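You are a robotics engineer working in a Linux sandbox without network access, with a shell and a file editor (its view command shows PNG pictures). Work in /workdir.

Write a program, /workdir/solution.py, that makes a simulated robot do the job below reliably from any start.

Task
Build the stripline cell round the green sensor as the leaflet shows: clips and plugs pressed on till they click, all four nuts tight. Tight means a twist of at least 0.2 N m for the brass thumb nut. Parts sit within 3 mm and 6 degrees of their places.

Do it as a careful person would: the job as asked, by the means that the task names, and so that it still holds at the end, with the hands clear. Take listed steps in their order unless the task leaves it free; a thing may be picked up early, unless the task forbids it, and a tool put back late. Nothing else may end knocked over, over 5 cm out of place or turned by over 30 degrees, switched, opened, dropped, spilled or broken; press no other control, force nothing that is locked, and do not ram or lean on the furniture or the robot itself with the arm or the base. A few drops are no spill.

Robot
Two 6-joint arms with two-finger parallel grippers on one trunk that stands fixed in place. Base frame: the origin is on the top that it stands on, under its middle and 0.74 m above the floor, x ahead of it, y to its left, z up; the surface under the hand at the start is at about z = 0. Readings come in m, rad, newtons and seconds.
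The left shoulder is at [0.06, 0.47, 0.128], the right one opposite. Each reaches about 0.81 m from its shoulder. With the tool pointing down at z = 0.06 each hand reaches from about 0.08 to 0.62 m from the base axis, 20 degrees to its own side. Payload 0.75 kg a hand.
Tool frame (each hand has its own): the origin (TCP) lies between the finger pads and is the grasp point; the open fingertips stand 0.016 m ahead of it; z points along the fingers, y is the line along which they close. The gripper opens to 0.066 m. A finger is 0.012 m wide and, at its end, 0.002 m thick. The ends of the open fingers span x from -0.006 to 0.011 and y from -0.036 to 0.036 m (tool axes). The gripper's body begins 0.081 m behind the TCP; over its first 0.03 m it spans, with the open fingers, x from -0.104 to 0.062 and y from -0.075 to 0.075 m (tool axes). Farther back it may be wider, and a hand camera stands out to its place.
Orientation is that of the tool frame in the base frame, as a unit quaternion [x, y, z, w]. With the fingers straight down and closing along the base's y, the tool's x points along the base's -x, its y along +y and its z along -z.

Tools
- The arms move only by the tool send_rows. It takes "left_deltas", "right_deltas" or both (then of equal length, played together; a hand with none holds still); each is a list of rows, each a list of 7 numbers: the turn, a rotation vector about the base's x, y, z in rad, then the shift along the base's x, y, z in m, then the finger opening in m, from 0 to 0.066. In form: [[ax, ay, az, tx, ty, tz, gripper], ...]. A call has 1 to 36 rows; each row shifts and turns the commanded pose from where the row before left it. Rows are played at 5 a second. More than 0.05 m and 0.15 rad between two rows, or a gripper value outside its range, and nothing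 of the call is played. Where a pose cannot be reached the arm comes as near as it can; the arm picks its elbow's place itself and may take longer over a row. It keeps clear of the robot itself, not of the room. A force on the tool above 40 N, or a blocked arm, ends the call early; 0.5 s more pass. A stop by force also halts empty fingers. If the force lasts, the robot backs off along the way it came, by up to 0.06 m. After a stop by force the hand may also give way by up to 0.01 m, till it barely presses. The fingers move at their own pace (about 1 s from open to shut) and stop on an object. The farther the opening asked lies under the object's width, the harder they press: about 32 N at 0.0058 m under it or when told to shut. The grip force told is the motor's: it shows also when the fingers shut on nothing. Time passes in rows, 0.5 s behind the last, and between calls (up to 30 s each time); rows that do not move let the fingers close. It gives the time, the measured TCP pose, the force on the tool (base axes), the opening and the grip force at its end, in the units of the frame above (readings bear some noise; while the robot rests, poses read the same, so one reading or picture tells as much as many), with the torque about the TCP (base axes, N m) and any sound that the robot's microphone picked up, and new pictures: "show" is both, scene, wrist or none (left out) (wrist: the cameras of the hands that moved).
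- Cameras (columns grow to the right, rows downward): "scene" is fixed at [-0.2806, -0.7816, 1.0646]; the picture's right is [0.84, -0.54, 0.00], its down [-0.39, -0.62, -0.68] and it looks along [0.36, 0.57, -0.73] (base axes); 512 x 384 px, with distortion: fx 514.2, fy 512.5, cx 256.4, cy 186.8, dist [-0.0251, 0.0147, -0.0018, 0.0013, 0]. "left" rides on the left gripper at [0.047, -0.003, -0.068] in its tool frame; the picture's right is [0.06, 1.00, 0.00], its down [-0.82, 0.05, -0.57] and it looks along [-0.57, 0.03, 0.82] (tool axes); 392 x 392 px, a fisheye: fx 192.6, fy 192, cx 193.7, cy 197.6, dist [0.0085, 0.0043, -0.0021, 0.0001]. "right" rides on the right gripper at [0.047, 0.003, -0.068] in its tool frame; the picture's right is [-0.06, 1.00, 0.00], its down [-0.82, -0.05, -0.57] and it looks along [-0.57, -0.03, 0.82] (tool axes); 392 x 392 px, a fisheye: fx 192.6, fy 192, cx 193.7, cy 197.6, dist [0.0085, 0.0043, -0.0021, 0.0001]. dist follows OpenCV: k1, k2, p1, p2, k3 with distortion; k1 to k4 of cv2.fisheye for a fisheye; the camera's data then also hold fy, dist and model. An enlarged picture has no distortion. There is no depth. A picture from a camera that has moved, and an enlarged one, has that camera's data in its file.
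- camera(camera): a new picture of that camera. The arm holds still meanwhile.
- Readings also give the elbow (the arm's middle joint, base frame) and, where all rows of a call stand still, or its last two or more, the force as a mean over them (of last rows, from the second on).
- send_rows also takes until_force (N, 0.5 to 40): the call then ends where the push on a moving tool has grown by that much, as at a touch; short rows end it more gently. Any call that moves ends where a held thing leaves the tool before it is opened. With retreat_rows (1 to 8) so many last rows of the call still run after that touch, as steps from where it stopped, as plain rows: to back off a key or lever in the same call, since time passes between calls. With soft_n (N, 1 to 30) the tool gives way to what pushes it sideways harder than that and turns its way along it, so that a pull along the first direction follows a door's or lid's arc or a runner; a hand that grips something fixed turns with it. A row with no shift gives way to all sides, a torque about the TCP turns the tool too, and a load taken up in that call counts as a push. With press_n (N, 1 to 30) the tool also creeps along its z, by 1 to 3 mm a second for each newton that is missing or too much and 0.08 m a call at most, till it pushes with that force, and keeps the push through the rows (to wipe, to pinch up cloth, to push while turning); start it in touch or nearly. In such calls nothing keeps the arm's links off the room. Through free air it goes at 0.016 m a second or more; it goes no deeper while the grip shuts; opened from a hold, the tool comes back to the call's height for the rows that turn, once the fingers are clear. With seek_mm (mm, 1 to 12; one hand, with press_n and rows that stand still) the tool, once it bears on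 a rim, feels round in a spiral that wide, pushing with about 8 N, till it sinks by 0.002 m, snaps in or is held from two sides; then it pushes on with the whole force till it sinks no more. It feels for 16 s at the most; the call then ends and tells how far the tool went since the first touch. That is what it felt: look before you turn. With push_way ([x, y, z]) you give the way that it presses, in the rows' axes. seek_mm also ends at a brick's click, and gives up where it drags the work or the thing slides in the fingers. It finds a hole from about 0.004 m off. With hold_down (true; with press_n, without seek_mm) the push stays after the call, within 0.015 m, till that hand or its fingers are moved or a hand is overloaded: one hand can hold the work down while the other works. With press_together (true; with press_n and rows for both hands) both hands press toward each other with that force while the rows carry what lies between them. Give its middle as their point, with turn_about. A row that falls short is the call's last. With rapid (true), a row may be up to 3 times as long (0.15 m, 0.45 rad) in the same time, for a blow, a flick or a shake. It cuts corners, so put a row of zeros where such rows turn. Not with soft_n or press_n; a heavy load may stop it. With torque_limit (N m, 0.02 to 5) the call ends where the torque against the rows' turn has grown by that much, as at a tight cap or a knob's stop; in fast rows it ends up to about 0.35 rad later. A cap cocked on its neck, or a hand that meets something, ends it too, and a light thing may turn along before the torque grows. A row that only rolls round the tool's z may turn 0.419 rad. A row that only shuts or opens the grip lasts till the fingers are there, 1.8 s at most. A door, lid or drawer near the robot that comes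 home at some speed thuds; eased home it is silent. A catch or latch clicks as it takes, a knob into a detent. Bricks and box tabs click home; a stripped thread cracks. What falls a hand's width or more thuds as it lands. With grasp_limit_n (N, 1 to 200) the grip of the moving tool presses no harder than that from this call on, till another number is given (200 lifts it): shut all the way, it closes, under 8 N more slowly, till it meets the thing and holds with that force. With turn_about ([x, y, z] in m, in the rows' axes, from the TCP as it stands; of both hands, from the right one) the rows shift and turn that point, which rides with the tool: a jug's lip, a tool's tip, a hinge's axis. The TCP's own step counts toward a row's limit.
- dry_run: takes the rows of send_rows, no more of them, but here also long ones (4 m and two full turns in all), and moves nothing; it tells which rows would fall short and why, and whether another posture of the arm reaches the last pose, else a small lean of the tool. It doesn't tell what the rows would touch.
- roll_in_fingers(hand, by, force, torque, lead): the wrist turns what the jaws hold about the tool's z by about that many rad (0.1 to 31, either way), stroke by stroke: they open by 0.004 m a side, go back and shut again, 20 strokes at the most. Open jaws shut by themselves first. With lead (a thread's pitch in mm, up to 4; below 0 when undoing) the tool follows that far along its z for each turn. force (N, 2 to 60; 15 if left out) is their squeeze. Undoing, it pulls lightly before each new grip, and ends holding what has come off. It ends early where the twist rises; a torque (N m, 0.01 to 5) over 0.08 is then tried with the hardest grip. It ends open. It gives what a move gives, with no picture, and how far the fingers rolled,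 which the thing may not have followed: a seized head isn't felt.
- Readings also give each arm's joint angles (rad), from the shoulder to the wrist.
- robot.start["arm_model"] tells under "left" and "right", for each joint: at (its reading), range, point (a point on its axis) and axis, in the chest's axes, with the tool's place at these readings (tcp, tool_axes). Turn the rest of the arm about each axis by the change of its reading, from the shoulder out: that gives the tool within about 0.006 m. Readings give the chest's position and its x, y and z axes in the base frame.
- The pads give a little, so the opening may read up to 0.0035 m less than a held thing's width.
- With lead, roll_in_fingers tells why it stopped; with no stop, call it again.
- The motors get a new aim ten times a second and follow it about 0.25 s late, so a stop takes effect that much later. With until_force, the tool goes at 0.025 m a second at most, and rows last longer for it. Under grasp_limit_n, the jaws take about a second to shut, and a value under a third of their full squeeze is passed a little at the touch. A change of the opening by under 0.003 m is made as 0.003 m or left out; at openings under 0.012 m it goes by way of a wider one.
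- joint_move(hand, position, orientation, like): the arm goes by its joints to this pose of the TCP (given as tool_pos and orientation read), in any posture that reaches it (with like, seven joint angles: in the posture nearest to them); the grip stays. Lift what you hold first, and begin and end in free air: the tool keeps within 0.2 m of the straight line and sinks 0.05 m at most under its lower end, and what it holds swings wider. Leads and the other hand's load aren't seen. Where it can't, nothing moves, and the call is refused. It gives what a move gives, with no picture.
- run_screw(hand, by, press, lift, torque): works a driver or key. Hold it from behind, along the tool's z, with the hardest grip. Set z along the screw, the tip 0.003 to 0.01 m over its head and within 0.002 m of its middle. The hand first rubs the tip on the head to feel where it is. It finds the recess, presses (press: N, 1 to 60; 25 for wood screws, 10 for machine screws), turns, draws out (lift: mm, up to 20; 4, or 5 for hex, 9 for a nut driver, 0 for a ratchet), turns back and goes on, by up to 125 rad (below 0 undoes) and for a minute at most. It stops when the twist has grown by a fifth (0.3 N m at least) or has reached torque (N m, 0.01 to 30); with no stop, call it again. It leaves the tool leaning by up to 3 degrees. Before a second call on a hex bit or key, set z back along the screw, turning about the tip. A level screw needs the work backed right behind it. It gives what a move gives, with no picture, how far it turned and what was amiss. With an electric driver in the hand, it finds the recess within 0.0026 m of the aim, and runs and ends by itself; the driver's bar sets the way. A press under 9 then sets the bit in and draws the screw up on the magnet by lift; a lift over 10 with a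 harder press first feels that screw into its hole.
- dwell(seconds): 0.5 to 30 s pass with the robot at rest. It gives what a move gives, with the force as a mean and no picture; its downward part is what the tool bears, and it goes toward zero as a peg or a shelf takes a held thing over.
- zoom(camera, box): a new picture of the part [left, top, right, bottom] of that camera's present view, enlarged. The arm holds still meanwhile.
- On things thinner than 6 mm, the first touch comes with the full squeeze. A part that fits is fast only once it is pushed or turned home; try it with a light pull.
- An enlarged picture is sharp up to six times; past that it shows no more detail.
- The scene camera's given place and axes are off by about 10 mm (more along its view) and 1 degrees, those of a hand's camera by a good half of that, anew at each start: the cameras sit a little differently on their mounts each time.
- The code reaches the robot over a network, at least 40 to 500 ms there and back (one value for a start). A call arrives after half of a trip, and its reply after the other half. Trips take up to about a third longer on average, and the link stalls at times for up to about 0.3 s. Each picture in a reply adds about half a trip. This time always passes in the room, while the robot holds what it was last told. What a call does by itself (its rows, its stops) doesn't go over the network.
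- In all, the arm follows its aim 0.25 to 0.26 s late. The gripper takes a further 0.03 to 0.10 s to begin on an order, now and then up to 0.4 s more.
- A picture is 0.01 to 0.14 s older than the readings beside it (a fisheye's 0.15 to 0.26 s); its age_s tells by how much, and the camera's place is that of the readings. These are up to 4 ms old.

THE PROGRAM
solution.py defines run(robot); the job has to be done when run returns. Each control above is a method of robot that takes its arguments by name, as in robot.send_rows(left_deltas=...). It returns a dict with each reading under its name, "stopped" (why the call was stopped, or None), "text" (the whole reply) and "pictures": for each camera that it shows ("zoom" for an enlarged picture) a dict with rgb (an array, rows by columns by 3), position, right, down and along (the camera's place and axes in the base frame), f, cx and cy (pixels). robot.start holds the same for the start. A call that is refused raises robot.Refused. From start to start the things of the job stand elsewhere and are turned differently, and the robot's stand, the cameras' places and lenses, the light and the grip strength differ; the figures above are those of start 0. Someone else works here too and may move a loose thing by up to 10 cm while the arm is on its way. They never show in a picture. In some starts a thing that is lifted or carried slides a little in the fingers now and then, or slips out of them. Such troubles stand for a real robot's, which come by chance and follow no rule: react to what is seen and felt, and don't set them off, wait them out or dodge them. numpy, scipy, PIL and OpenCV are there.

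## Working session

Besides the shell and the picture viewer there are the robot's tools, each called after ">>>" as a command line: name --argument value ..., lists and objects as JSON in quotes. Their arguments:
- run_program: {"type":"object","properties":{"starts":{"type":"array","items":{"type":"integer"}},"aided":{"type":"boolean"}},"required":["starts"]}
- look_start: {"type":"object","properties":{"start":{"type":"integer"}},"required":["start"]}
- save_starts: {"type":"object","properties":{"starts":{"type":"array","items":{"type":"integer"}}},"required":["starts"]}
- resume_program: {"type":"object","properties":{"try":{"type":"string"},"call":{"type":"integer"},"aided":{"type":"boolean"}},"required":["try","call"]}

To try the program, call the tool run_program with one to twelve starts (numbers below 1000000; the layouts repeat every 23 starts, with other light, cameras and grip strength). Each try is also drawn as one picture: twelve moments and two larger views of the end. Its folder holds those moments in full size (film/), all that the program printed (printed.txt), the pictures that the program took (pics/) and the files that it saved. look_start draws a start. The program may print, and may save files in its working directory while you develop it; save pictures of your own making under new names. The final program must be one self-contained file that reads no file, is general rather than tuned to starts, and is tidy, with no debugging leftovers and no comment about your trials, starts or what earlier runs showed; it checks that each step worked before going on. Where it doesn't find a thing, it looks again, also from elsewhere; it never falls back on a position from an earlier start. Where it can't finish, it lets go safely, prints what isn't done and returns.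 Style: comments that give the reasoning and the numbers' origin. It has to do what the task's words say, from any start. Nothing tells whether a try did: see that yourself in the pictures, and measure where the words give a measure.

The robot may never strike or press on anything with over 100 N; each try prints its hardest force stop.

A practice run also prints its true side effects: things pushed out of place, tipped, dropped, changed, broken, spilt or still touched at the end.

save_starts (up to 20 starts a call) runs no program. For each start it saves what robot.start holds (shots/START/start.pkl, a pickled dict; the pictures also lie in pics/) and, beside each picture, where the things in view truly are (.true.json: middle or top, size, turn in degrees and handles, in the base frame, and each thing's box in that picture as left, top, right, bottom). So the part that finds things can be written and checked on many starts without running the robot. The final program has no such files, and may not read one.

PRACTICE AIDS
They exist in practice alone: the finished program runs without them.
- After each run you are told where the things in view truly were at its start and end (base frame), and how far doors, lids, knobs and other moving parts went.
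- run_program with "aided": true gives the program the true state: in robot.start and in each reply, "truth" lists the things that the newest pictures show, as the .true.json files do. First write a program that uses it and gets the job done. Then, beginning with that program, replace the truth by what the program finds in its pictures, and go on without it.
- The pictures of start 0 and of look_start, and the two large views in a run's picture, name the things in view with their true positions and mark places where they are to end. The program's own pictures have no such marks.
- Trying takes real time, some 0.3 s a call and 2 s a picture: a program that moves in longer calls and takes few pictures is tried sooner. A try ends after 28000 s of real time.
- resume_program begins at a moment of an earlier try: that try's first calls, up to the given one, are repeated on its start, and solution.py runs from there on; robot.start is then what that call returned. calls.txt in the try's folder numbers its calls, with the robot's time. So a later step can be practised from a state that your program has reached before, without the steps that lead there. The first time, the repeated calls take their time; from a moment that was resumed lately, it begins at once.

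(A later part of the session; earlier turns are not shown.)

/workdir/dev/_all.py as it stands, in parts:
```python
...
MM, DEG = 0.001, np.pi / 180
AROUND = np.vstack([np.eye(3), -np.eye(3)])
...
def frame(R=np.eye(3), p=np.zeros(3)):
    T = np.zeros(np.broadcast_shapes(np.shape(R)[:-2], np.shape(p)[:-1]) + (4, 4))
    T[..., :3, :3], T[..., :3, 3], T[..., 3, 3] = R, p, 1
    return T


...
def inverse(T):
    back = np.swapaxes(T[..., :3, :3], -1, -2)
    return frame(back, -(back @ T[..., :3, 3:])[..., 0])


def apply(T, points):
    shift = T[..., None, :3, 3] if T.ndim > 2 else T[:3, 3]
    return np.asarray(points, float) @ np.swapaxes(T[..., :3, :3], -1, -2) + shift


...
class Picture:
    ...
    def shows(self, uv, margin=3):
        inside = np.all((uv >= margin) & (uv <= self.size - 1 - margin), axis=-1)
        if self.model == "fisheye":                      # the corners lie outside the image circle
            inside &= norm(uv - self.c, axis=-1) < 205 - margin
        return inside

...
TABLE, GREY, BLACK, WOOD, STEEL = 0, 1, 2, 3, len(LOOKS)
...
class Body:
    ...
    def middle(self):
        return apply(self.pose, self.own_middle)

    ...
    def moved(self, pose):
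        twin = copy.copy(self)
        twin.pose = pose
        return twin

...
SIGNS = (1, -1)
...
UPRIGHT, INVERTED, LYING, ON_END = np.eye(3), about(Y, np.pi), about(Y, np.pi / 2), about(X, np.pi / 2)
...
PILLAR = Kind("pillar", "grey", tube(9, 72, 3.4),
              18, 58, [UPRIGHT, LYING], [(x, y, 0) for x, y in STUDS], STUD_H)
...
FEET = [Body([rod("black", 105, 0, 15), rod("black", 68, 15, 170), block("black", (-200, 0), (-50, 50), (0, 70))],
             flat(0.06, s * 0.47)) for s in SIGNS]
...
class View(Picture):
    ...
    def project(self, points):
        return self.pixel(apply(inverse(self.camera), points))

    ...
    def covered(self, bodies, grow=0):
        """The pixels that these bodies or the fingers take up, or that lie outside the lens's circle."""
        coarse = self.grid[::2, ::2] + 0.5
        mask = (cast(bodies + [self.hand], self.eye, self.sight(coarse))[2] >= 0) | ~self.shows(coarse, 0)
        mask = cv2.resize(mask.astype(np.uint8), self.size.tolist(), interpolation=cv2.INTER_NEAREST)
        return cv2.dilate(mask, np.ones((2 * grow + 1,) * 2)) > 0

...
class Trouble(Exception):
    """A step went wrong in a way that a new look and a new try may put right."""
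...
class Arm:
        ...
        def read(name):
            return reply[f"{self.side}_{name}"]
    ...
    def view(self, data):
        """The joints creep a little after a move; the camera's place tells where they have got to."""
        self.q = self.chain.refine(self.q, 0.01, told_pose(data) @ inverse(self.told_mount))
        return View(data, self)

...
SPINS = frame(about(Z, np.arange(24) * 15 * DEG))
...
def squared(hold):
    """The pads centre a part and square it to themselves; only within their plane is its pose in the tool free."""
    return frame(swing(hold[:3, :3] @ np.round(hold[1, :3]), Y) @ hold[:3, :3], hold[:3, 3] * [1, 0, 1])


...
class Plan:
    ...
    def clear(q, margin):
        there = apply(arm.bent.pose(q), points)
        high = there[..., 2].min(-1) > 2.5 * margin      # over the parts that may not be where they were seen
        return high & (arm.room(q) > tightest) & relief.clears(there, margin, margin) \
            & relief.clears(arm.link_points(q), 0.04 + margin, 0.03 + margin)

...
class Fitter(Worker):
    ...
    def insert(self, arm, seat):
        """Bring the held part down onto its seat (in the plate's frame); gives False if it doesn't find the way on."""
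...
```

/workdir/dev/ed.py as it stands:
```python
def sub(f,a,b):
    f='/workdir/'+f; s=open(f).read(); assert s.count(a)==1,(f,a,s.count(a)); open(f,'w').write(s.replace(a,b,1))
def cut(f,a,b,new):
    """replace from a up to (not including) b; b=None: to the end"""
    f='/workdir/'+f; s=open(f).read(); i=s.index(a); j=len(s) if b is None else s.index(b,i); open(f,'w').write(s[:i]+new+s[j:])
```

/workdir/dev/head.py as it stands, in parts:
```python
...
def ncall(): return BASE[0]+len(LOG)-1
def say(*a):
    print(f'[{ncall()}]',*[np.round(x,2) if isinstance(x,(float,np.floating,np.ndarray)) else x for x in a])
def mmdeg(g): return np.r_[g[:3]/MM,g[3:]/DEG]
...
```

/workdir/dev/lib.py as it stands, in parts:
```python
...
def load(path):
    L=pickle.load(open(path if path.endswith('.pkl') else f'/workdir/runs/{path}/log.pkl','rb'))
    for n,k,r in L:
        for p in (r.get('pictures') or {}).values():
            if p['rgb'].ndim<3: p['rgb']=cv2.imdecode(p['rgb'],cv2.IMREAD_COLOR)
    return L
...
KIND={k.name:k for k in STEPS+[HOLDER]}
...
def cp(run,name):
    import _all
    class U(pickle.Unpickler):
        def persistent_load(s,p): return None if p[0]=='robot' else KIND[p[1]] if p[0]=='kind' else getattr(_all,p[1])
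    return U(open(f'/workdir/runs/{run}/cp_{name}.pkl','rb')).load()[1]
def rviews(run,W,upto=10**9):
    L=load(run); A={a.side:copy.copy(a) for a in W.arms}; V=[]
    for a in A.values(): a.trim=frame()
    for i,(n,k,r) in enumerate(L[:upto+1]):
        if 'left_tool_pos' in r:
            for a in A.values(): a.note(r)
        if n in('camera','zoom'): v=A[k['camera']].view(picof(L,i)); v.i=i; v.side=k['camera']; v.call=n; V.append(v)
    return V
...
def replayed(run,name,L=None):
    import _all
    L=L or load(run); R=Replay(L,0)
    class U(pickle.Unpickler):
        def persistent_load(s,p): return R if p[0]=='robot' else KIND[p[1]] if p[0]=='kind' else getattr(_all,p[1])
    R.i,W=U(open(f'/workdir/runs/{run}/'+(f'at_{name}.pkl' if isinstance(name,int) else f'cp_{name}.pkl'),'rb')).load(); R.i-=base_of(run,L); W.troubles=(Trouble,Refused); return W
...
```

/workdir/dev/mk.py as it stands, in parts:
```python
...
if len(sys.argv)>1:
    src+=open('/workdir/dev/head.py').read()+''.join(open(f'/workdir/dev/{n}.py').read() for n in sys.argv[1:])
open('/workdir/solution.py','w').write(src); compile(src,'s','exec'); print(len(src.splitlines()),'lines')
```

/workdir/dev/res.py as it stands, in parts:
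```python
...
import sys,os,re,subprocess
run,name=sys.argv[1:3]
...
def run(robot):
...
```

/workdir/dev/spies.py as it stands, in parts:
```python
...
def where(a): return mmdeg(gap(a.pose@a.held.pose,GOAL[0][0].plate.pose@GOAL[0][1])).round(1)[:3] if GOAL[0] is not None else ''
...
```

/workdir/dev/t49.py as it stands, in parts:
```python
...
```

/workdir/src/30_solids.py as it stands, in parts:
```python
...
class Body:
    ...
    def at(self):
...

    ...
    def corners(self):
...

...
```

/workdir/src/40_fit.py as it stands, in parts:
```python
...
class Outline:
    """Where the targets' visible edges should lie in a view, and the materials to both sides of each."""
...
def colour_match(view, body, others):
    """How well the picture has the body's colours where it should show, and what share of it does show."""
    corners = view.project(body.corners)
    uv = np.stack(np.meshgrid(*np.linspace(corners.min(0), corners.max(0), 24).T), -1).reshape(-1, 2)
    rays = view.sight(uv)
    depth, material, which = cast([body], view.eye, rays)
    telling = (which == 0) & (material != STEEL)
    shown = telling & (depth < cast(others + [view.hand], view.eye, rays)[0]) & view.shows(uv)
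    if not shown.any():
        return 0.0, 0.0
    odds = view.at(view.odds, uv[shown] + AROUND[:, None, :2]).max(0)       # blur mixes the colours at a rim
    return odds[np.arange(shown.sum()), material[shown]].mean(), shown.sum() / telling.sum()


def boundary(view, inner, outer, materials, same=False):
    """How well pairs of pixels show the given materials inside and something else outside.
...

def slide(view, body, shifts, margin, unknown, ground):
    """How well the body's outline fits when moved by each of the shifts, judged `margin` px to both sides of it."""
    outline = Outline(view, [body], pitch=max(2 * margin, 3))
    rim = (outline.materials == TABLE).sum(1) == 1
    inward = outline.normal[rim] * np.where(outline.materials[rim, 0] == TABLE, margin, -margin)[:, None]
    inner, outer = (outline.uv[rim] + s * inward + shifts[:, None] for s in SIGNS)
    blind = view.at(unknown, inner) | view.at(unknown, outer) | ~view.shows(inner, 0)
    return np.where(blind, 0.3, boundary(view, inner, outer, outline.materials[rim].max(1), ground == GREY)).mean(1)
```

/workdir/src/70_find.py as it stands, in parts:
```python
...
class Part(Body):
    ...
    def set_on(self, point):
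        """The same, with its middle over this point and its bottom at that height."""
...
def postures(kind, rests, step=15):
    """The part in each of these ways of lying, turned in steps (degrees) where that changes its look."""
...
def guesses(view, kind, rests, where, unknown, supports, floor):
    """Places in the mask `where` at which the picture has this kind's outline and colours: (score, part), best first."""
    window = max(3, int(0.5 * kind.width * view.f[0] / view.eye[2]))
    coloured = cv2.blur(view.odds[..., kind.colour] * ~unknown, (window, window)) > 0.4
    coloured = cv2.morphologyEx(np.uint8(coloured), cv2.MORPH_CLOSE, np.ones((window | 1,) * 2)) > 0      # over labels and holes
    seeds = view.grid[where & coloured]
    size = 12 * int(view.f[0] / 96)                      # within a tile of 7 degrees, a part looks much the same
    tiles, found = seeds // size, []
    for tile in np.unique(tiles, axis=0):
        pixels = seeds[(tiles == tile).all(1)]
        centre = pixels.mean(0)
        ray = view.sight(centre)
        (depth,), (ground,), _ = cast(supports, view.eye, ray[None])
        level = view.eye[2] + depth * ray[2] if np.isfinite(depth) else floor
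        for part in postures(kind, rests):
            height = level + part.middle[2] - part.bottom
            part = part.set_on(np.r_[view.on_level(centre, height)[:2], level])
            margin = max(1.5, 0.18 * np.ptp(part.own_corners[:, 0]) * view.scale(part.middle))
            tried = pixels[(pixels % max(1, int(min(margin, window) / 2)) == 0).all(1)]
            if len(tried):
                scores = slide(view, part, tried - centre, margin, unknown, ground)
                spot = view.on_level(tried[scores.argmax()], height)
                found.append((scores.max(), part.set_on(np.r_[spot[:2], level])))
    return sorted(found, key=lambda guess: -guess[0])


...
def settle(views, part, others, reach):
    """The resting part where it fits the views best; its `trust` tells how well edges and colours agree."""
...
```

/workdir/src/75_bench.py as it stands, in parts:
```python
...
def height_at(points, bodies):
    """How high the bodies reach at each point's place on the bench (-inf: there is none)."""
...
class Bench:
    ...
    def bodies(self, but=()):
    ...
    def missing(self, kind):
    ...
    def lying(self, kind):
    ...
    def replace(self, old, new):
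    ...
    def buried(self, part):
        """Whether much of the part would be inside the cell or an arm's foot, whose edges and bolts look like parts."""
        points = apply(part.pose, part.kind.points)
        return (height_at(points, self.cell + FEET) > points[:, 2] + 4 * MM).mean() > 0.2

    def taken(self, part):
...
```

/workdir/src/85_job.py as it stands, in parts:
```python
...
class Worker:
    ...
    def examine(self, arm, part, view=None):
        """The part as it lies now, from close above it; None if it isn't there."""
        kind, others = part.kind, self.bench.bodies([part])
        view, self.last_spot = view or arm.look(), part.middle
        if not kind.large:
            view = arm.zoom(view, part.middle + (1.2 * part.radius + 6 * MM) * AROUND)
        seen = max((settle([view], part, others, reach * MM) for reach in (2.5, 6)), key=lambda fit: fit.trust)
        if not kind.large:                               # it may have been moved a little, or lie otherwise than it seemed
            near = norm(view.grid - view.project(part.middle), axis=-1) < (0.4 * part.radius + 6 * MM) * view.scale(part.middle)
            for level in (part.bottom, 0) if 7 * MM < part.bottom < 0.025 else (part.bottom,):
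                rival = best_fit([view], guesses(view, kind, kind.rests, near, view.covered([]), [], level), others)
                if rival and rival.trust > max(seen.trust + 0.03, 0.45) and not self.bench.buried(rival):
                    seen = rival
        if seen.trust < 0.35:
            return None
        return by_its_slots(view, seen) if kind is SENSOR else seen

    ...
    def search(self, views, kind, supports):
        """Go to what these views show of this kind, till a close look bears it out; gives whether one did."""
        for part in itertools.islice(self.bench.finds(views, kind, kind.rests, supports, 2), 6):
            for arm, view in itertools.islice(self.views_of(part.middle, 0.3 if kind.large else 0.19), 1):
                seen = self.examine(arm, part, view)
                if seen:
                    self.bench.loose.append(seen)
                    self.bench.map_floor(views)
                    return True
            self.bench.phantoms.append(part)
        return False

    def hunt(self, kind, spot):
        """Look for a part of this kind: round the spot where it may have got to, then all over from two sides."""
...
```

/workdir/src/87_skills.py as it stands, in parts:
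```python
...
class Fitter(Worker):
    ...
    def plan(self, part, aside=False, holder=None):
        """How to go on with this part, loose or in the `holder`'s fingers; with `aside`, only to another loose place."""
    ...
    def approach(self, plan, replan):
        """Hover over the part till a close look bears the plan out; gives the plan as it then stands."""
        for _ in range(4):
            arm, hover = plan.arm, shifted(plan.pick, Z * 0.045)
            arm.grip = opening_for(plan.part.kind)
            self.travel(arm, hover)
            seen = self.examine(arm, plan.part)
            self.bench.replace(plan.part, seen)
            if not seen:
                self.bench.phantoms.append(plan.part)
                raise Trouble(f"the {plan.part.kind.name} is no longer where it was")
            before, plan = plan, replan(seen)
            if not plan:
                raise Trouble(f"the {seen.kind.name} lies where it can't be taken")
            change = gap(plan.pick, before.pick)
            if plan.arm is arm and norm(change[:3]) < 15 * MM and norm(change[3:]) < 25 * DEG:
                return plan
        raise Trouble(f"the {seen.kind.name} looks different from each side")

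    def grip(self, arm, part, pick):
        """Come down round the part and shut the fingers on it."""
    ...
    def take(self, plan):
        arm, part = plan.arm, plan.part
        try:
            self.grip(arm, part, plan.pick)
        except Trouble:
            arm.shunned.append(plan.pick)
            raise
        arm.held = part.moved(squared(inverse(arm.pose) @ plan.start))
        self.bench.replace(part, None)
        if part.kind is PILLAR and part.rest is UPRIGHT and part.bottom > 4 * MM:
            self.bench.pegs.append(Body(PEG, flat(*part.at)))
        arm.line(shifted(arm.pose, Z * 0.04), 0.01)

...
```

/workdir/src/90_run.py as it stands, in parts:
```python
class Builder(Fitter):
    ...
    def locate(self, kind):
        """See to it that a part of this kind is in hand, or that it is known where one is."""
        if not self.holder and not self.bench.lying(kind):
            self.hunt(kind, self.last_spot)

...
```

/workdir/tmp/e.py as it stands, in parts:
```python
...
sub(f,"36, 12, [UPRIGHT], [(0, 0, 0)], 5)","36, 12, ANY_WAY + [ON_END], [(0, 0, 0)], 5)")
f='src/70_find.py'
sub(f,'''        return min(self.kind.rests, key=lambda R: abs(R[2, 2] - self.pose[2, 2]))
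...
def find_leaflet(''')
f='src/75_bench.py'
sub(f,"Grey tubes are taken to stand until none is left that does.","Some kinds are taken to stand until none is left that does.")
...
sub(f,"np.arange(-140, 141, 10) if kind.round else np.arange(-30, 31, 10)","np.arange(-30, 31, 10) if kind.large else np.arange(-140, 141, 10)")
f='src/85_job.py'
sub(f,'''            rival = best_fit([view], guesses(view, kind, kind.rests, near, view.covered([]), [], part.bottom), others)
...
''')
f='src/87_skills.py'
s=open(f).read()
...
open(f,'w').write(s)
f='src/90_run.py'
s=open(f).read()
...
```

```bash
cd /workdir && cat src/60_arm.py src/80_plan.py
```

```text
# ---------------------------------------------------------------------------------------------
# Moving an arm and looking with it

OPEN = 0.066
CHEST = np.array([0, 0, 0.128])


class Trouble(Exception):
    """A step went wrong in a way that a new look and a new try may put right."""


def pointing(yaw, lean=np.zeros(3)):
    """Tool axes with the fingers down, turned about the vertical, then by the rotation vector `lean`."""
    return turn(lean) @ about(Z, yaw) @ about(Y, np.pi)


class Arm:
    # Friction lets each joint rest this far to either side of its command (measured by small reversals).
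    PLAY = np.array([4, 12, 7, 2, 1.5, 4]) * 0.001
    SAG = np.array([0, 0.04, 0.03, 0, 0.02, 0])         # rad that a joint hangs below its command, for each metre of lever
    STIFFNESS = np.array([43, 265, 227, 78, 37, 10])    # N m for each rad between a joint and its command

    def __init__(self, robot, side):
        self.robot, self.side = robot, side
        self.sign = 1 if side == "left" else -1
        self.chain = Chain(robot.start["arm_model"][side], CHEST)
        self.bent = Bent(self.chain)
        self.trim = frame()                              # what the last look found the model to be off by, here
        self.grip = OPEN
        self.held = None                                 # the part in the fingers, with its pose in the tool frame
        self.shunned = []                                # tool poses at which something went wrong
        self.clicks = 0
        self.note(robot.start)
        self.aim = self.q - self.sag(self.q)             # the robot's command, in joint angles
        self.pull = self.q                               # where that would bring the joints, but for friction or a touch
        first = Picture(robot.start["pictures"][side])
        self.told_mount = inverse(self.chain.pose(self.q)) @ told_pose(robot.start["pictures"][side])
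        self.mount = fit_mount(first, self.told_mount, self.width)
        hue = first.hue[first.shows(first.grid)]         # most of what is both blue and lit is the bench top
        self.table_hue = np.median(hue[(hue[:, 1] - hue[:, 0] > 0.25) & (hue[:, 2] > 3.9)], 0)

    def note(self, reply):
        def read(name):
            return reply[f"{self.side}_{name}"]
        tool = frame(Rotation.from_quat(read("orientation")).as_matrix(), read("tool_pos"))
        self.q = self.chain.refine(np.array(read("joint angles"))[JOINTS], 0.0005, tool)      # read to 1 mrad
        self.width, self.force = read("gripper_width"), np.array(read("wrist_force"))
        self.twist = -(read("wrist_torque") @ tool[:3, 2])      # against a turn about the tool's z
        heard = " ".join(re.findall("heard:.*", reply["text"]))
        self.clicks += heard.count("snap") + heard.count("click") - heard.count("pop")      # a pop: it came off again
        return reply

    @property
    def pose(self):
        return self.trim @ self.bent.pose(self.q)

    def load(self, tool):
        """What the fingers hold, as it stands with the tool at this pose."""
        return [self.held.moved(tool @ self.held.pose)] if self.held else []

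    def sag(self, q):
        return self.SAG * self.chain.levers(q)

    def solve(self, T):
        return self.bent.solve(inverse(self.trim) @ T)

    def room(self, q):
        """How far a posture is from what the arm can't or mustn't do (rad; below 0: beyond)."""
        room = self.chain.room(q)
        if self.side == "left":
            # A shelf stands just beside this arm's foot. When the upper arm, 0.3 m long and 0.04 m thick,
            # leans back, it has to stay over that foot.
            outward = (0.02 - 0.3 * np.sin(q[..., 1])) * np.sin(q[..., 0])
            room = np.minimum(room, (0.065 - outward) / 0.1)
        return room

    def link_points(self, q):
        """Points along the middle of the forearm and the wrist."""
        elbow, wrist, tool = self.chain.links(q)
        palm = tool[..., :3, 3] - 0.14 * tool[..., :3, 2]
        return np.stack([elbow + s * (wrist - elbow) for s in np.linspace(0, 1, 9)] + [(wrist + palm) / 2, palm], -2)

    def send(self, rows, **options):
        rows = [[*map(float, np.r_[row[3:], row[:3]]), float(self.grip)] for row in rows]
        reply = self.note(self.robot.send_rows(**{f"{self.side}_deltas": rows}, **options))
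        if reply["stopped"]:                             # the robot then takes its measured pose for the command
            self.aim, self.pull = self.q, self.q + self.sag(self.q)
        return reply

    def command(self, joints, rest, touching):
        """Pull the joints toward these angles, a row for each, and let `rest` more rows pass.

        In free air, a joint that ends farther than its play from there only shows an error of the model.
        When `touching` something, that distance is pressure, and the next move has to give it back.
        """
        aims = self.aim + (joints - self.pull) - (self.sag(joints) - self.sag(self.pull))
        poses, rows = self.chain.pose(np.vstack([self.aim, aims])), []
        for row in list(gap(poses[1:], poses[:-1])) + [np.zeros(6)] * rest:
            pieces = int(max(norm(row[:3]) / 0.048, norm(row[3:]) / 0.145)) + 1
            rows += [row / pieces] * pieces
        for i in range(0, len(rows), 36):
            stopped = self.send(rows[i:i + 36])["stopped"]
            if stopped:
                raise Trouble(f"the {self.side} arm stopped: {stopped}")
        self.aim, self.pull = aims[-1], joints[-1] if touching else self.within_play(joints[-1])

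    def within_play(self, q):
        return np.clip(q, self.q - self.PLAY, self.q + self.PLAY)

    @property
    def wrist(self):
        """How far the last joint is turned about the tool's z."""
        return self.q[5] * self.chain.senses[5]

    def roll(self, angle, **options):
        """Turn the last joint alone, about the tool's z; gives False if a stop cut that short."""
        axis = self.chain.pose(self.aim)[:3, 2]
        n = int(abs(angle) / 0.41) + 1
        if self.send([np.r_[0, 0, 0, axis * angle / n]] * n, **options)["stopped"]:
            return False
        step = np.eye(6)[5] * self.chain.senses[5] * angle
        self.aim, self.pull = self.aim + step, self.pull + step
        return True

    def settle_aim(self):
        """Command the pose outright that the rows are reckoned to have led to; a stop leaves that in doubt."""
        T = self.chain.pose(self.aim)
        self.note(self.robot.joint_move(hand=self.side, position=T[:3, 3].tolist(), like=np.insert(self.aim, 2, 0).tolist(),
                                        orientation=Rotation.from_matrix(T[:3, :3]).as_quat().tolist()))
        self.pull = self.within_play(self.aim + self.sag(self.q))

    def follow(self, path, rest=1, touching=False):
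        """Pass through these joint angles, and take up the play of each joint that turns back."""
        lag, ahead, commands = self.within_play(self.pull) - self.q, self.q, []
        for q in path:
            moves = np.abs(q - ahead) > 0.0006           # about the readings' own error
            lag = np.where(moves, self.PLAY * np.sign(q - ahead), lag)
            ahead = np.where(moves, q, ahead)
            commands.append(q + lag)
        self.command(np.array(commands), rest, touching)

    def bear(self, force, slide=np.zeros(3)):
        """Push straight down with this force (N) on what the tool touches, and slide on it; with none, just ease off.

        A command that merely lies deeper would also push sideways, by a fifth of the force or more. So each
        joint is set off by just what its own share of the load takes, with 0.4 for the sliding friction.
        """
        _, J = derivative(lambda q: self.chain.pose(q)[:3, 3], self.q)
        offset = force * (0.4 * unit(slide) - Z) @ J / self.STIFFNESS + self.solve(shifted(self.pose, slide)) - self.solve(self.pose)
        goal = self.q + offset + np.clip(offset, -self.PLAY, self.PLAY)
        rows = 2 + int(force / 6 + norm(slide) / MM)
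        self.command(np.linspace(self.pull, goal, rows + 1)[1:], 2 if force else 0, True)

    def line(self, T, step=0.02, touching=False):
        """Go straight to T, by `step` a row; gives how far the tool ends above T."""
        start = self.pose
        way = gap(T, start)
        n = int(np.ceil(max(norm(way[:3]) / step, norm(way[3:]) / 0.1, 1)))
        self.follow(self.solve(nudged(start, np.outer(np.arange(1, n + 1) / n, way))), 1, touching)
        return self.pose[2, 3] - T[2, 3]

    def reach(self, T, aside, upright, step=0.01):
        """Go to T, and correct till the tool is this near to it. Any move scatters by about 0.8 mm each way."""
        for _ in range(3):
            if abs(self.line(T, step)) < upright and norm((T - self.pose)[:2, 3]) < aside:
                break

    def set_grip(self, opening):
        self.grip = opening
        self.send([np.zeros(6)])

    def feels(self, kind):
        """Whether the shut fingers are as far apart as this kind is wide; their pads give by about 1.3 mm."""
        return abs(self.width + 1.3 * MM - kind.width) < 3.5 * MM

    def joint_path(self, corners):
        """Joint angles along straight stretches between the corners, in rows of 35 mm and 0.11 rad at most."""
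        path = []
        for a, b in zip(corners, corners[1:]):
            fine = np.linspace(a, b, 9)
            poses = self.chain.pose(fine)
            steps = gap(poses[1:], poses[:-1])
            n = 8 * max(norm(steps[:, :3], axis=1).max() / 0.035, norm(steps[:, 3:], axis=1).max() / 0.11)
            path += list(np.linspace(a, b, int(n) + 2)[1:])

    def view(self, data):
        """The joints creep a little after a move; the camera's place tells where they have got to."""
        self.q = self.chain.refine(self.q, 0.01, told_pose(data) @ inverse(self.told_mount))
        return View(data, self)

    def look(self):
        return self.view(self.robot.camera(camera=self.side)["pictures"][self.side])

    def zoom(self, view, points):
        """An enlarged picture of the region round these points."""
        uv = view.project(points)
        middle = (uv.min(0) + uv.max(0)) / 2
        half = np.clip(0.5 * np.ptp(uv, axis=0).max() + 4, 33, 120)   # more than six times shows nothing new
        middle = np.clip(middle, half, view.size - half)
        region = [int(round(v)) for v in np.r_[middle - half, middle + half]]
        return self.view(self.robot.zoom(camera=self.side, box=region)["pictures"]["zoom"])

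    def gaze(self, target, distance, R):
        """The tool pose with axes R that has the target well in view, above the fingers in the picture."""
        eye = target - distance * (R @ unit([-0.15, 0, 1]))
        return frame(R, eye - R @ self.mount[:3, 3])


# ---------------------------------------------------------------------------------------------
# Choosing grips and ways

PAD = np.array([3, 0, 11]) * MM                          # where the pads, which toe in, bear on a part
SPINS = frame(about(Z, np.arange(24) * 15 * DEG))
HALF_TURNS = SPINS[::12]
STEEPEST = 56 * DEG                                      # farther from upright, the hand's cameras meet the bench


def lean_of(T):
    return np.arccos(np.clip(-T[..., 2, 2], -1, 1))


def grip_on(kind, tilt):
    """The tool's pose in the part's frame: closing across it, and tilted about that line from above its top."""
    across = about(Z, 0 if kind.round else np.pi / 2)
    return frame(across @ about(Y, np.pi + tilt), Z * kind.hold) @ frame(p=-PAD)


def fingertips_at(point, leans):
    """Tool poses with the shut fingertips at this point, leaning by these angles (degrees) to all sides."""
    tips = frame(p=-FINGER[0][:2].mean(0))
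    return np.concatenate([frame(p=point) @ SPINS @ frame(pointing(0, Y * lean * DEG)) @ tips for lean in leans])


def squared(hold):
    """The pads centre a part and square it to themselves; only within their plane is its pose in the tool free."""
    return frame(swing(hold[:3, :3] @ np.round(hold[1, :3]), Y) @ hold[:3, :3], hold[:3, 3] * [1, 0, 1])


def spins_of(part):
    """The turns about its own axis that leave the part as it is, and the line across it level."""
    return SPINS if part.kind.round and part.rest is not LYING else HALF_TURNS


def opening_for(kind):
    return kind.width + 10 * MM


def pose_costs(arm, poses, relief, opening, rise):
    """How awkward each tool pose is, coming down from `rise` above it (inf: it can't be done)."""
    q = arm.bent.solve(np.stack([poses, shifted(poses, Z * rise)]))
    room = arm.room(q).min(0)
    costs = np.full(len(poses), np.inf)
    chosen = np.flatnonzero((room > 0) & (lean_of(poses) < STEEPEST))
    chosen = chosen[relief.clears(arm.link_points(q[0, chosen]), 0.05, 0.04)]
    slim, bulky = (apply(poses[chosen], points) for points in hand_points(opening))
    # The robot won't bring a hand nearer than about 0.11 m to its own shoulder's axis.
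    extra = np.zeros(len(poses))
    extra[chosen] = (np.maximum(0.125 - norm(bulky[..., :2] - arm.chain.shoulder[:2], axis=-1).min(-1), 0) / 0.011) ** 2
    for failed in arm.shunned:
        extra += 3 * (norm(gap(poses, failed) / np.repeat([0.02, 25 * DEG], 3), axis=-1) < 1)
    for aside, penalty in ((2, 2.0), (4, 0.8), (8, 0.25), (14, 0)):
        clear = relief.clears(slim, aside * MM, 1 * MM) & relief.clears(bulky, (aside + 6) * MM, (4 + aside) * MM)
        chosen, slim, bulky = chosen[clear], slim[clear], bulky[clear]
        costs[chosen] = penalty
    return costs + extra + 1.5 * lean_of(poses) ** 2 + 1.5 * np.maximum(0.25 - room, 0) + 0.1 * np.abs(q[0] - arm.q).max(1)


class Plan:
    """An arm takes the part, spun about its own axis by `spin`, with the tool at `grip`, and brings it to `goal`.

    That is a seat if the plan is `direct`, and else a place on the bench.
    """

    def __init__(self, cost, arm, part, spin, grip, goal):
        self.cost, self.arm, self.part, self.spin, self.grip, self.goal = cost, arm, part, spin, grip, goal
        self.direct = True

    @property
    def start(self):
        return (self.part.levelled() if self.part.kind.round else self.part).pose @ self.spin

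    @property
    def pick(self):
        return self.start @ self.grip


def cheapest(plans):
    return min(filter(None, plans), key=lambda plan: plan.cost, default=None)


def ways_to_take(arms, part, relief):
    """For each arm and tilt of the grip, the best way to take the part, as plans without a goal."""
    kind, ways = part.kind, []
    pose = (part.levelled() if kind.round else part).pose
    spins = spins_of(part)
    for tilt in (np.arange(-30, 31, 10) if kind.large else np.arange(-140, 141, 10)) * DEG:
        poses = pose @ spins @ grip_on(kind, tilt)
        if lean_of(poses).min() > STEEPEST:
            continue
        if kind is not STRIP:                            # only the strip, on its rest, can be reached round
            lowest = apply(poses, FINGER[0][:3])[..., 2].min(1)
            poses = shifted(poses, np.outer(np.maximum(part.bottom + 2.2 * MM - lowest, 0), Z))
        for arm in arms:
            costs = pose_costs(arm, poses, relief, opening_for(kind), 0.05)
            best = costs.argmin()
            if np.isfinite(costs[best]):
                ways.append(Plan(costs[best], arm, part, spins[best], inverse(pose @ spins[best]) @ poses[best], None))
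    return sorted(ways, key=lambda way: way.cost)


def best_plan(ways, goals, relief, rise):
    """The best of these ways that also brings the part to one of the goals, or None."""
    best = None
    for way in ways:
        if best and way.cost > best.cost:
            break
        costs = way.cost + pose_costs(way.arm, goals @ way.grip, relief, opening_for(way.part.kind), rise)
        if costs.min() < (best.cost if best else np.inf):
            best = Plan(costs.min(), way.arm, way.part, way.spin, way.grip, goals[costs.argmin()])
    return best


def route(arm, goal, relief, load):
    """Joint angles that lead to the tool pose `goal`: straight up, across and straight down. None if there are none."""
    points = np.vstack([*hand_points(max(arm.grip, arm.width)), load])
    points = points[np.unique(points // 0.008, axis=0, return_index=True)[1]]

    tightest = min(-0.1, arm.room(arm.q) - 0.02)

    def clear(q, margin):
        there = apply(arm.bent.pose(q), points)
        high = there[..., 2].min(-1) > 2.5 * margin      # over the parts that may not be where they were seen
        return high & (arm.room(q) > tightest) & relief.clears(there, margin, margin) \
            & relief.clears(arm.link_points(q), 0.04 + margin, 0.03 + margin)

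    def ladder(T):
        q = arm.solve(shifted(T, np.outer(np.arange(12) * 0.02, Z)))
        return q[:1 + np.cumprod(arm.room(q[1:]) > 0).sum()]

    def detours(a, b):
        yield []
        middle = (a + b) / 2
        for radius, height in ((0.35, 0.2), (0.45, 0.2), (0.3, 0.26), (0.22, 0.18)):
            spot = arm.chain.shoulder * [1, 1, 0] + about(Z, middle[0] * arm.chain.senses[0]) @ [radius, 0, height]
            yield [np.r_[arm.solve(frame(pointing(0), spot))[:5], middle[5]]]

    up, down = ladder(arm.pose), ladder(goal)
    for margin in (0.024, 0.014, 0.008):
        free_up, free_down = (np.flatnonzero(clear(steps, margin)) for steps in (up, down))
        paths = []
        for higher in range(0, 9, 2) if len(free_up) and len(free_down) else ():
            i, j = (free[min(higher, len(free) - 1)] for free in (free_up, free_down))
            paths += [(i, j, arm.joint_path([up[i], *via, down[j]])) for via in detours(up[i], down[j])]
        for i, j, across in sorted(paths, key=lambda path: path[0] + path[1] + len(path[2])):
            if clear(np.linspace(np.vstack([up[i], across[:-1]]), across, 3)[1:].reshape(-1, 6), margin).all():
                # The arm cuts corners, so it waits a row at each.
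                return np.vstack([up[1:i + 1], up[i:i + 1][:i], across, down[:j + 1][::-1][:j and None]])
    return None
```

```bash
cd /workdir && sed -n 1,20p src/30_solids.py; cat dev/t52.py; cat > tmp/a.py <<'E'
import sys,time; sys.path.insert(0,'dev')
from lib import *
np.set_printoptions(precision=2)
# hue of pillar tops / clip tops in close looks
import re
for run in ['049_start14','049_start12','049_start10','049_start9','045_start8','045_start7','044_start4']:
    L=load(run); W=cp(run,'pillar0'); txt=open(f'runs/{run}/printed.txt').read()
    V={v.i:v for v in rviews(run,W,420) if v.call=='zoom'}
    for kind in ('pillar','clip','insulator'):
        out=[]
        for m in re.finditer(r'\[(\d+)\] take %s \w \S+ .*(\[.*\])'%kind,txt):
            i=int(m[1]); p=np.array(eval(m[2]))
            if i not in V: continue
            v=V[i]; k=KIND[kind]; top=p+Z*(np.ptp(k.solids[0].corners[:,2])/2)
            uv=v.project(top+SPINS[:,:3,0]*0.33*k.width)
            out.append(np.r_[np.median(v.at(v.hue,uv),0)[2]-v.table_hue[2],np.median(v.at(v.odds,uv)[:,k.colour])])
        print(run,kind,np.array(out).T.round(2).tolist())
E
python tmp/a.py
```

```text
# Each material's typical look (8-bit RGB), then the mean and spread of its hue less that of the blue bench top.
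LOOKS = dict(table=((72, 110, 165), (0.01, -0.01, -0.05), (0.05, 0.05, 0.25)),
             grey=((185, 192, 198), (0.26, -0.28, 0.33), (0.07, 0.09, 0.3)),
             black=((30, 32, 36), (0.22, -0.2, -0.9), (0.1, 0.11, 0.35)),
             wood=((185, 165, 120), (0.4, -0.56, 0.33), (0.04, 0.05, 0.2)),
             brass=((175, 140, 45), (0.46, -0.92, 0.2), (0.07, 0.14, 0.35)),
             copper=((215, 125, 70), (0.7, -0.68, 0), (0.08, 0.12, 0.3)),
             green=((50, 160, 85), (-0.45, -0.72, 0.25), (0.15, 0.12, 0.35)),
             red=((200, 45, 45), (1.27, -0.35, -0.5), (0.25, 0.1, 0.4)),
             blue=((40, 90, 205), (-0.23, 0.26, -0.05), (0.08, 0.07, 0.35)))
MATERIALS = list(LOOKS) + ["steel"]                      # polished steel has no look of its own
TABLE, GREY, BLACK, WOOD, STEEL = 0, 1, 2, 3, len(LOOKS)
TONES, HUES, HUE_SPREADS = (np.float32(column) for column in zip(*LOOKS.values()))
TONES = np.sqrt(np.vstack([TONES, TONES[GREY]]) + 4)


def spaced(length, step, least=2):
    n = max(least, int(round(length / step)))
# survey check on logged runs
import sys,time; sys.path.insert(0,'dev')
from lib import *
for run in sys.argv[1:]:
    n=int([l for l in open(f'runs/{run}/printed.txt') if 'CP ' in l][0].split(']')[0][1:])
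    W=cp(run,'sensor0'); V=rviews(run,W,n); B=W.bench; T=truth(int(run.split('start')[1])%23); t=time.time()
    B.floor[:]=np.inf; B.list_parts(V)
    bad=[(p.kind.name,p.middle[:2].round(2).tolist(),round(p.trust,2)) for p in B.loose if p.kind is not HOLDER and nearest_truth(T,p.kind.name,p.middle)>0.012]
    print(run,round(time.time()-t),'missing',[k.name for k in STEPS if B.missing(k)],'off',bad,'weak',[(p.kind.name,round(float(p.trust),2)) for p in B.loose if p.trust<0.55])
049_start14 pillar [[0.23999999463558197, 0.1899999976158142, 0.3199999928474426], [0.9800000190734863, 0.9800000190734863, 0.9900000095367432]]
049_start14 clip [[-0.800000011920929, -0.800000011920929], [0.9900000095367432, 0.9800000190734863]]
049_start14 insulator [[0.5, 0.4099999964237213], [0.9900000095367432, 0.9900000095367432]]
049_start12 pillar [[0.25999999046325684, 0.30000001192092896, 0.4099999964237213, 0.5400000214576721], [0.9900000095367432, 0.9900000095367432, 0.9900000095367432, 0.9900000095367432]]
049_start12 clip [[-0.7599999904632568, -0.8199999928474426], [0.9800000190734863, 0.9800000190734863]]
049_start12 insulator [[0.6600000262260437, 0.8199999928474426], [0.9900000095367432, 0.9900000095367432]]
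049_start10 pillar [[0.550000011920929, 0.5099999904632568, 0.5299999713897705, 0.3799999952316284, 0.6200000047683716], [0.9900000095367432, 0.9900000095367432, 0.9900000095367432, 0.9900000095367432, 0.9900000095367432]]
049_start10 clip [[-0.6299999952316284, -0.4099999964237213], [0.949999988079071, 0.75]]
049_start10 insulator [[0.8299999833106995, 0.7300000190734863], [0.9900000095367432, 0.9900000095367432]]
049_start9 pillar [[0.5899999737739563, 0.46000000834465027, 0.7300000190734863, 0.1599999964237213, 0.20000000298023224], [0.9900000095367432, 0.9900000095367432, 0.9900000095367432, 0.9700000286102295, 0.9700000286102295]]
049_start9 clip [[-0.4399999976158142, -0.4300000071525574], [0.8700000047683716, 0.8399999737739563]]
049_start9 insulator [[0.8999999761581421, 0.75], [0.9900000095367432, 0.9900000095367432]]
045_start8 pillar [[0.5699999928474426, 0.4099999964237213, 0.550000011920929, 0.6200000047683716], [0.9900000095367432, 0.9900000095367432, 0.9900000095367432, 0.9900000095367432]]
045_start8 clip [[-0.6100000143051147, -0.4699999988079071], [0.949999988079071, 0.8600000143051147]]
045_start8 insulator [[0.7799999713897705, 0.75], [0.9900000095367432, 0.9900000095367432]]
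045_start7 pillar [[0.47999998927116394, 0.5699999928474426, 0.1899999976158142, 0.3700000047683716], [0.9900000095367432, 0.9900000095367432, 0.9700000286102295, 0.9900000095367432]]
045_start7 clip [[-0.4699999988079071, -0.550000011920929], [0.8999999761581421, 0.949999988079071]]
045_start7 insulator [[0.7799999713897705, 0.699999988079071], [0.9900000095367432, 0.9900000095367432]]
044_start4 pillar [[0.6000000238418579, 0.699999988079071, 0.5899999737739563, 0.6000000238418579], [0.9900000095367432, 0.9900000095367432, 0.9900000095367432, 0.9900000095367432]]
044_start4 clip [[-0.49000000953674316, -0.4000000059604645], [0.8999999761581421, 0.75]]
044_start4 insulator [[0.7200000286102295, 0.8500000238418579], [0.9900000095367432, 0.9900000095367432]]
```

```bash
cd /workdir && python - <<'E'
import sys; sys.path.insert(0,'dev')
from ed import *
sub('src/40_fit.py',"""    odds = view.at(view.odds, uv[shown] + AROUND[:, None, :2]).max(0)       # blur mixes the colours at a rim
""","""    odds = view.at(view.odds, uv[shown] + AROUND[:, None, :2])
    odds = (odds / odds[..., :STEEL].max(-1, keepdims=True)).max(0)         # blur mixes the colours at a rim
""")
cut('src/40_fit.py','def slide(',None,'''def rim_scores(view, body, shifts, margin, unknown, ground):
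    """How well each point of the body's outline fits when it is moved by each of the shifts, and the ways inward.

    The picture is judged `margin` px to both sides of the outline.
    """
    outline = Outline(view, [body], pitch=max(2 * margin, 3))
    rim = (outline.materials == TABLE).sum(1) == 1
    inward = outline.normal[rim] * np.where(outline.materials[rim, 0] == TABLE, 1, -1)[:, None]
    inner, outer = (outline.uv[rim] + s * margin * inward + shifts[:, None] for s in SIGNS)
    blind = view.at(unknown, inner) | view.at(unknown, outer) | ~view.shows(inner, 0)
    return np.where(blind, 0.3, boundary(view, inner, outer, outline.materials[rim].max(1), ground == GREY)), inward


def stands_out(view, body):
    """Whether the picture has an edge on every side of the body; the rim or corner of a plate has it on two at most."""
    (scores,), inward = rim_scores(view, body, np.zeros((1, 2)), 2, view.covered([]), GREY)
    sides = SPINS[::3, :2, 0] @ inward.T > 0.5
    return (sides @ scores >= 0.2 * sides.sum(1)).all()
''')
sub('src/70_find.py',"scores = slide(view, part, tried - centre, margin, unknown, ground)","scores = rim_scores(view, part, tried - centre, margin, unknown, ground)[0].mean(1)")
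sub('src/75_bench.py','''        """Whether much of the part would be inside the cell or an arm's foot, whose edges and bolts look like parts."""
        points = apply(part.pose, part.kind.points)
        return (height_at(points, self.cell + FEET) > points[:, 2] + 4 * MM).mean() > 0.2
''','''        """Whether much of the part would be inside something larger, whose edges, bolts or print look like parts."""
        points = apply(part.pose, part.kind.points)
        larger = self.cell + FEET + self.easel + [other for other in self.loose if other.kind.large > part.kind.large]
        return (height_at(points, larger) > points[:, 2] + 4 * MM).mean() > 0.2
''')
sub('src/85_job.py',"if seen.trust < 0.35:\n            return None","if seen.trust < 0.3:\n            return None")
sub('src/85_job.py',"                if seen:\n                    self.bench.loose.append(seen)","                if seen and not self.bench.buried(seen) and (kind.colour != GREY or stands_out(view, seen)):\n                    self.bench.loose.append(seen)")
sub('src/87_skills.py',"""                self.bench.phantoms.append(plan.part)
                raise Trouble(f"the {plan""","""                arm.shunned.append(plan.pick)            # or it shows badly from here
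                raise Trouble(f"the {plan""")
sub('src/87_skills.py',"""        try:
            self.grip(arm, part, plan.pick)
        except Trouble:
            arm.shunned.append(plan.pick)
            raise
        arm.held = part.moved(squared(inverse(arm.pose) @ plan.start))
        self.bench.replace(part, None)
""","""        self.bench.replace(part, None)                   # if it is missed, it has to be looked for anew
        try:
            self.grip(arm, part, plan.pick)
        except Trouble:
            arm.shunned.append(plan.pick)
            raise
        arm.held = part.moved(squared(inverse(arm.pose) @ plan.start))
""")
sub('src/90_run.py','''        """See to it that a part of this kind is in hand, or that it is known where one is."""
        if not self.holder and not self.bench.lying(kind):''','''        """See to it that a part of this kind is in hand, or that it is known where they all are."""
        if not self.holder and self.bench.missing(kind):''')
E
grep -n "slide(" src/*.py dev/*.py | grep -v _all | head; cat > tmp/a.py <<'E'
import sys,time; sys.path.insert(0,'dev')
from lib import *
import re
np.set_printoptions(precision=2)
def so(view,body):
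    (scores,), inward = rim_scores(view, body, np.zeros((1, 2)), 2, view.covered([]), GREY)
    sides = SPINS[::3, :2, 0] @ inward.T > 0.5
    return (sides @ scores / sides.sum(1)).min().round(2)
run='049_start14'; L=load(run)
W=replayed(run,289,L); p=W.bench.lying(PILLAR)[0]
s=W.approach(W.plan(p),W.plan); print(s.part.trust,s.part.middle)
for c in (294,348,416):
    W=replayed(run,c,L); W.bench.phantoms.clear(); t=time.time()
    try: W.hunt(PILLAR,W.last_spot); print([(q.middle,q.trust) for q in W.bench.lying(PILLAR)])
    except StopReplay as e: print('stop',e)
V={v.i:v for v in rviews(run,W)}
for i,c,yaw in ((346,[0.597, -0.156, 0.009],60),(404,[0.537, -0.209, 0.014],90),(426,[0.597, -0.156, 0.009],60),(490,[0.537, -0.209, 0.014],90)):
    W=replayed(run,289,L); o=W.bench.bodies()
    best=max((settle([V[i]],q.set_on(np.array(c)-Z*.009),o,4*MM) for q in postures(PILLAR,[LYING])),key=lambda q:q.trust)
    print(i,best.trust,so(V[i-1],best),W.bench.buried(best))
for run in ['049_start14','049_start12','049_start10','045_start7']:
    L=load(run); W=cp(run,'pillar0'); txt=open(f'runs/{run}/printed.txt').read()
    V={v.i:v for v in rviews(run,W,420)}; out=[]
    for kind in ('pillar','insulator'):
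        for m in re.finditer(r'\[(\d+)\] take %s \w \S+ .*(\[.*\])'%kind,txt):
            i=int(m[1]); p=np.array(eval(m[2])); k=KIND[kind]
            if i in V:
                q=Part(k,frame()); q=settle([V[i]],q.set_on(p-Z*q.middle[2]),[],2*MM); out.append((kind[0],round(float(q.trust),2),float(so(V[i-1],q))))
    print(run,out)
E
python tmp/a.py; python dev/t52.py 049_start14 049_start12 049_start10 045_start7
```

```text
0.4691269854526881 [0.28 0.24 0.04]
stop 302 send_rows
stop 378 send_rows
stop 425 send_rows
346 0.590396130033044 0.16 True
404 0.6244403351688604 0.05 True
426 0.571947931452219 0.17 True
490 0.6276799801941135 0.03 True
049_start14 [('p', 0.6, 0.38), ('p', 0.64, 0.33), ('p', 0.56, 0.49), ('i', 0.79, 0.85), ('i', 0.77, 0.97)]
049_start12 [('p', 0.7, 0.63), ('p', 0.75, 0.84), ('p', 0.75, 0.94), ('p', 0.76, 0.9), ('i', 0.77, 0.96), ('i', 0.77, 0.96)]
049_start10 [('p', 0.72, 0.6), ('p', 0.62, 0.41), ('p', 0.64, 0.57), ('p', 0.67, 0.8), ('p', 0.52, 0.23), ('i', 0.73, 0.64), ('i', 0.78, 0.96)]
045_start7 [('p', 0.73, 0.67), ('p', 0.67, 0.61), ('p', 0.76, 0.86), ('p', 0.7, 0.92), ('i', 0.78, 0.96), ('i', 0.77, 0.97)]
049_start14 51 missing [] off [('red plug', [0.29, -0.43], np.float64(0.75))] weak [('pillar', 0.55), ('pillar', 0.53), ('pillar', 0.5)]
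049_start12 56 missing [] off [('red plug', [0.25, -0.41], np.float64(0.73))] weak [('pillar', 0.46)]
049_start10 54 missing [] off [('red plug', [0.27, -0.25], np.float64(0.86))] weak [('pillar', 0.47)]
045_start7 45 missing [] off [('red plug', [0.45, -0.3], np.float64(0.79))] weak []
```

```bash
cd /workdir && python - <<'E'
import sys; sys.path.insert(0,'dev')
from ed import *
sub('dev/head.py',"""def say(*a):
    print(f'[{ncall()}]',*[np.round(x,2) if isinstance(x,(float,np.floating,np.ndarray)) else x for x in a])""","""import builtins
def _trace(*a):
    with open('trace.txt','a') as f: builtins.print(*a,file=f)
def print(*a): _trace(*a); builtins.print(f'[{ncall()}]',*[str(x)[:90] for x in a])
def say(*a):
    _trace(f'[{ncall()}]',*[np.round(x,2) if isinstance(x,(float,np.floating,np.ndarray)) else x for x in a])""")
E
grep -l printed.txt dev/*.py | tr '\n' ' '; for d in runs/04[4-9]_*; do cp $d/printed.txt $d/trace.txt; done; sed -i 's/printed.txt/trace.txt/g' dev/brief.py dev/res.py dev/t52.py dev/t49.py; cat dev/brief.py; python dev/mk.py spies
```

```text
dev/brief.py dev/res.py dev/t46.py dev/t52.py # python dev/brief.py RUN... : one line per fit, plus troubles
import sys,re
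def tk(r):
    m=re.search(r" ([lr]) (direct|to \[.*?\]) (\S+) (\d+) (\d+)",r); return f"{m[1]} {m[2].replace(chr(100)+chr(105)+chr(114)+chr(101)+chr(99)+chr(116),str())}{float(m[3]):.1f} {m[4]}/{m[5]}"
for run in sys.argv[1:]:
    print('==',run); line=''
    for l in open(f'/workdir/runs/{run}/trace.txt'):
        l=l.rstrip(); m=re.match(r'\[(\d+)\]\s+(\w+)(.*)',l)
        if not m: print(line); line=''; print('!!',l[:200]); continue
        n,w,r=m.groups(); a=r.split()
        if w=='CP':
            if line: print(line)
            line=f'{n} {a[0]} {a[1]}s/{a[2]}:'
        elif w=='take': line+=f' take({tk(r)})'
        elif w=='held':
            v=[float(x) for x in re.findall(r'-?\d+\.?\d*',r)]
            line+=' h' if max(map(abs,v[:3]))<3 and abs(v[3])<4 and max(v[4:7])>0.45 else f" H{v[:4]}{max(v[4:7])}"
        elif w=='plate':
            v=[float(x) for x in re.findall(r'-?\d+\.?\d*',r)]
            if max(map(abs,v[:2]))>3 or max(v[3:6])<0.55 or (len(v)>12 and v[12]<0.5): line+=f' P{v[:3]}{max(v[3:6])}/{v[12:]}'
        elif w=='seen':
            if 'NONE' in r: line+=' seenNONE'; continue
            v=[float(x) for x in re.findall(r'-?\d+\.?\d*',r)]
            line+=f' s{v[5]:.2f}'[:1]+f's{v[5]:.2f}'.replace('0.','.')+(f'{v[:3]}' if max(map(abs,v[:3]))>5 else '')
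        elif w=='at':
            v=[float(x) for x in re.findall(r'-?\d+\.?\d*',r)]; line+=f' {v[2]:.0f}'+(f'({v[0]:.0f},{v[1]:.0f})' if max(map(abs,v[:2]))>2.5 else '')
        elif w=='bear': line+='b' if a[0]=='7' else f' B{a[0]}'
        elif w=='heard': line+=' <'+r[2:30]+'>'
        elif w=='TROUBLE': pass
        else: line+=f'\n   [{n}] {w}{r[:260]}\n'
    print(line)
2527 lines
```

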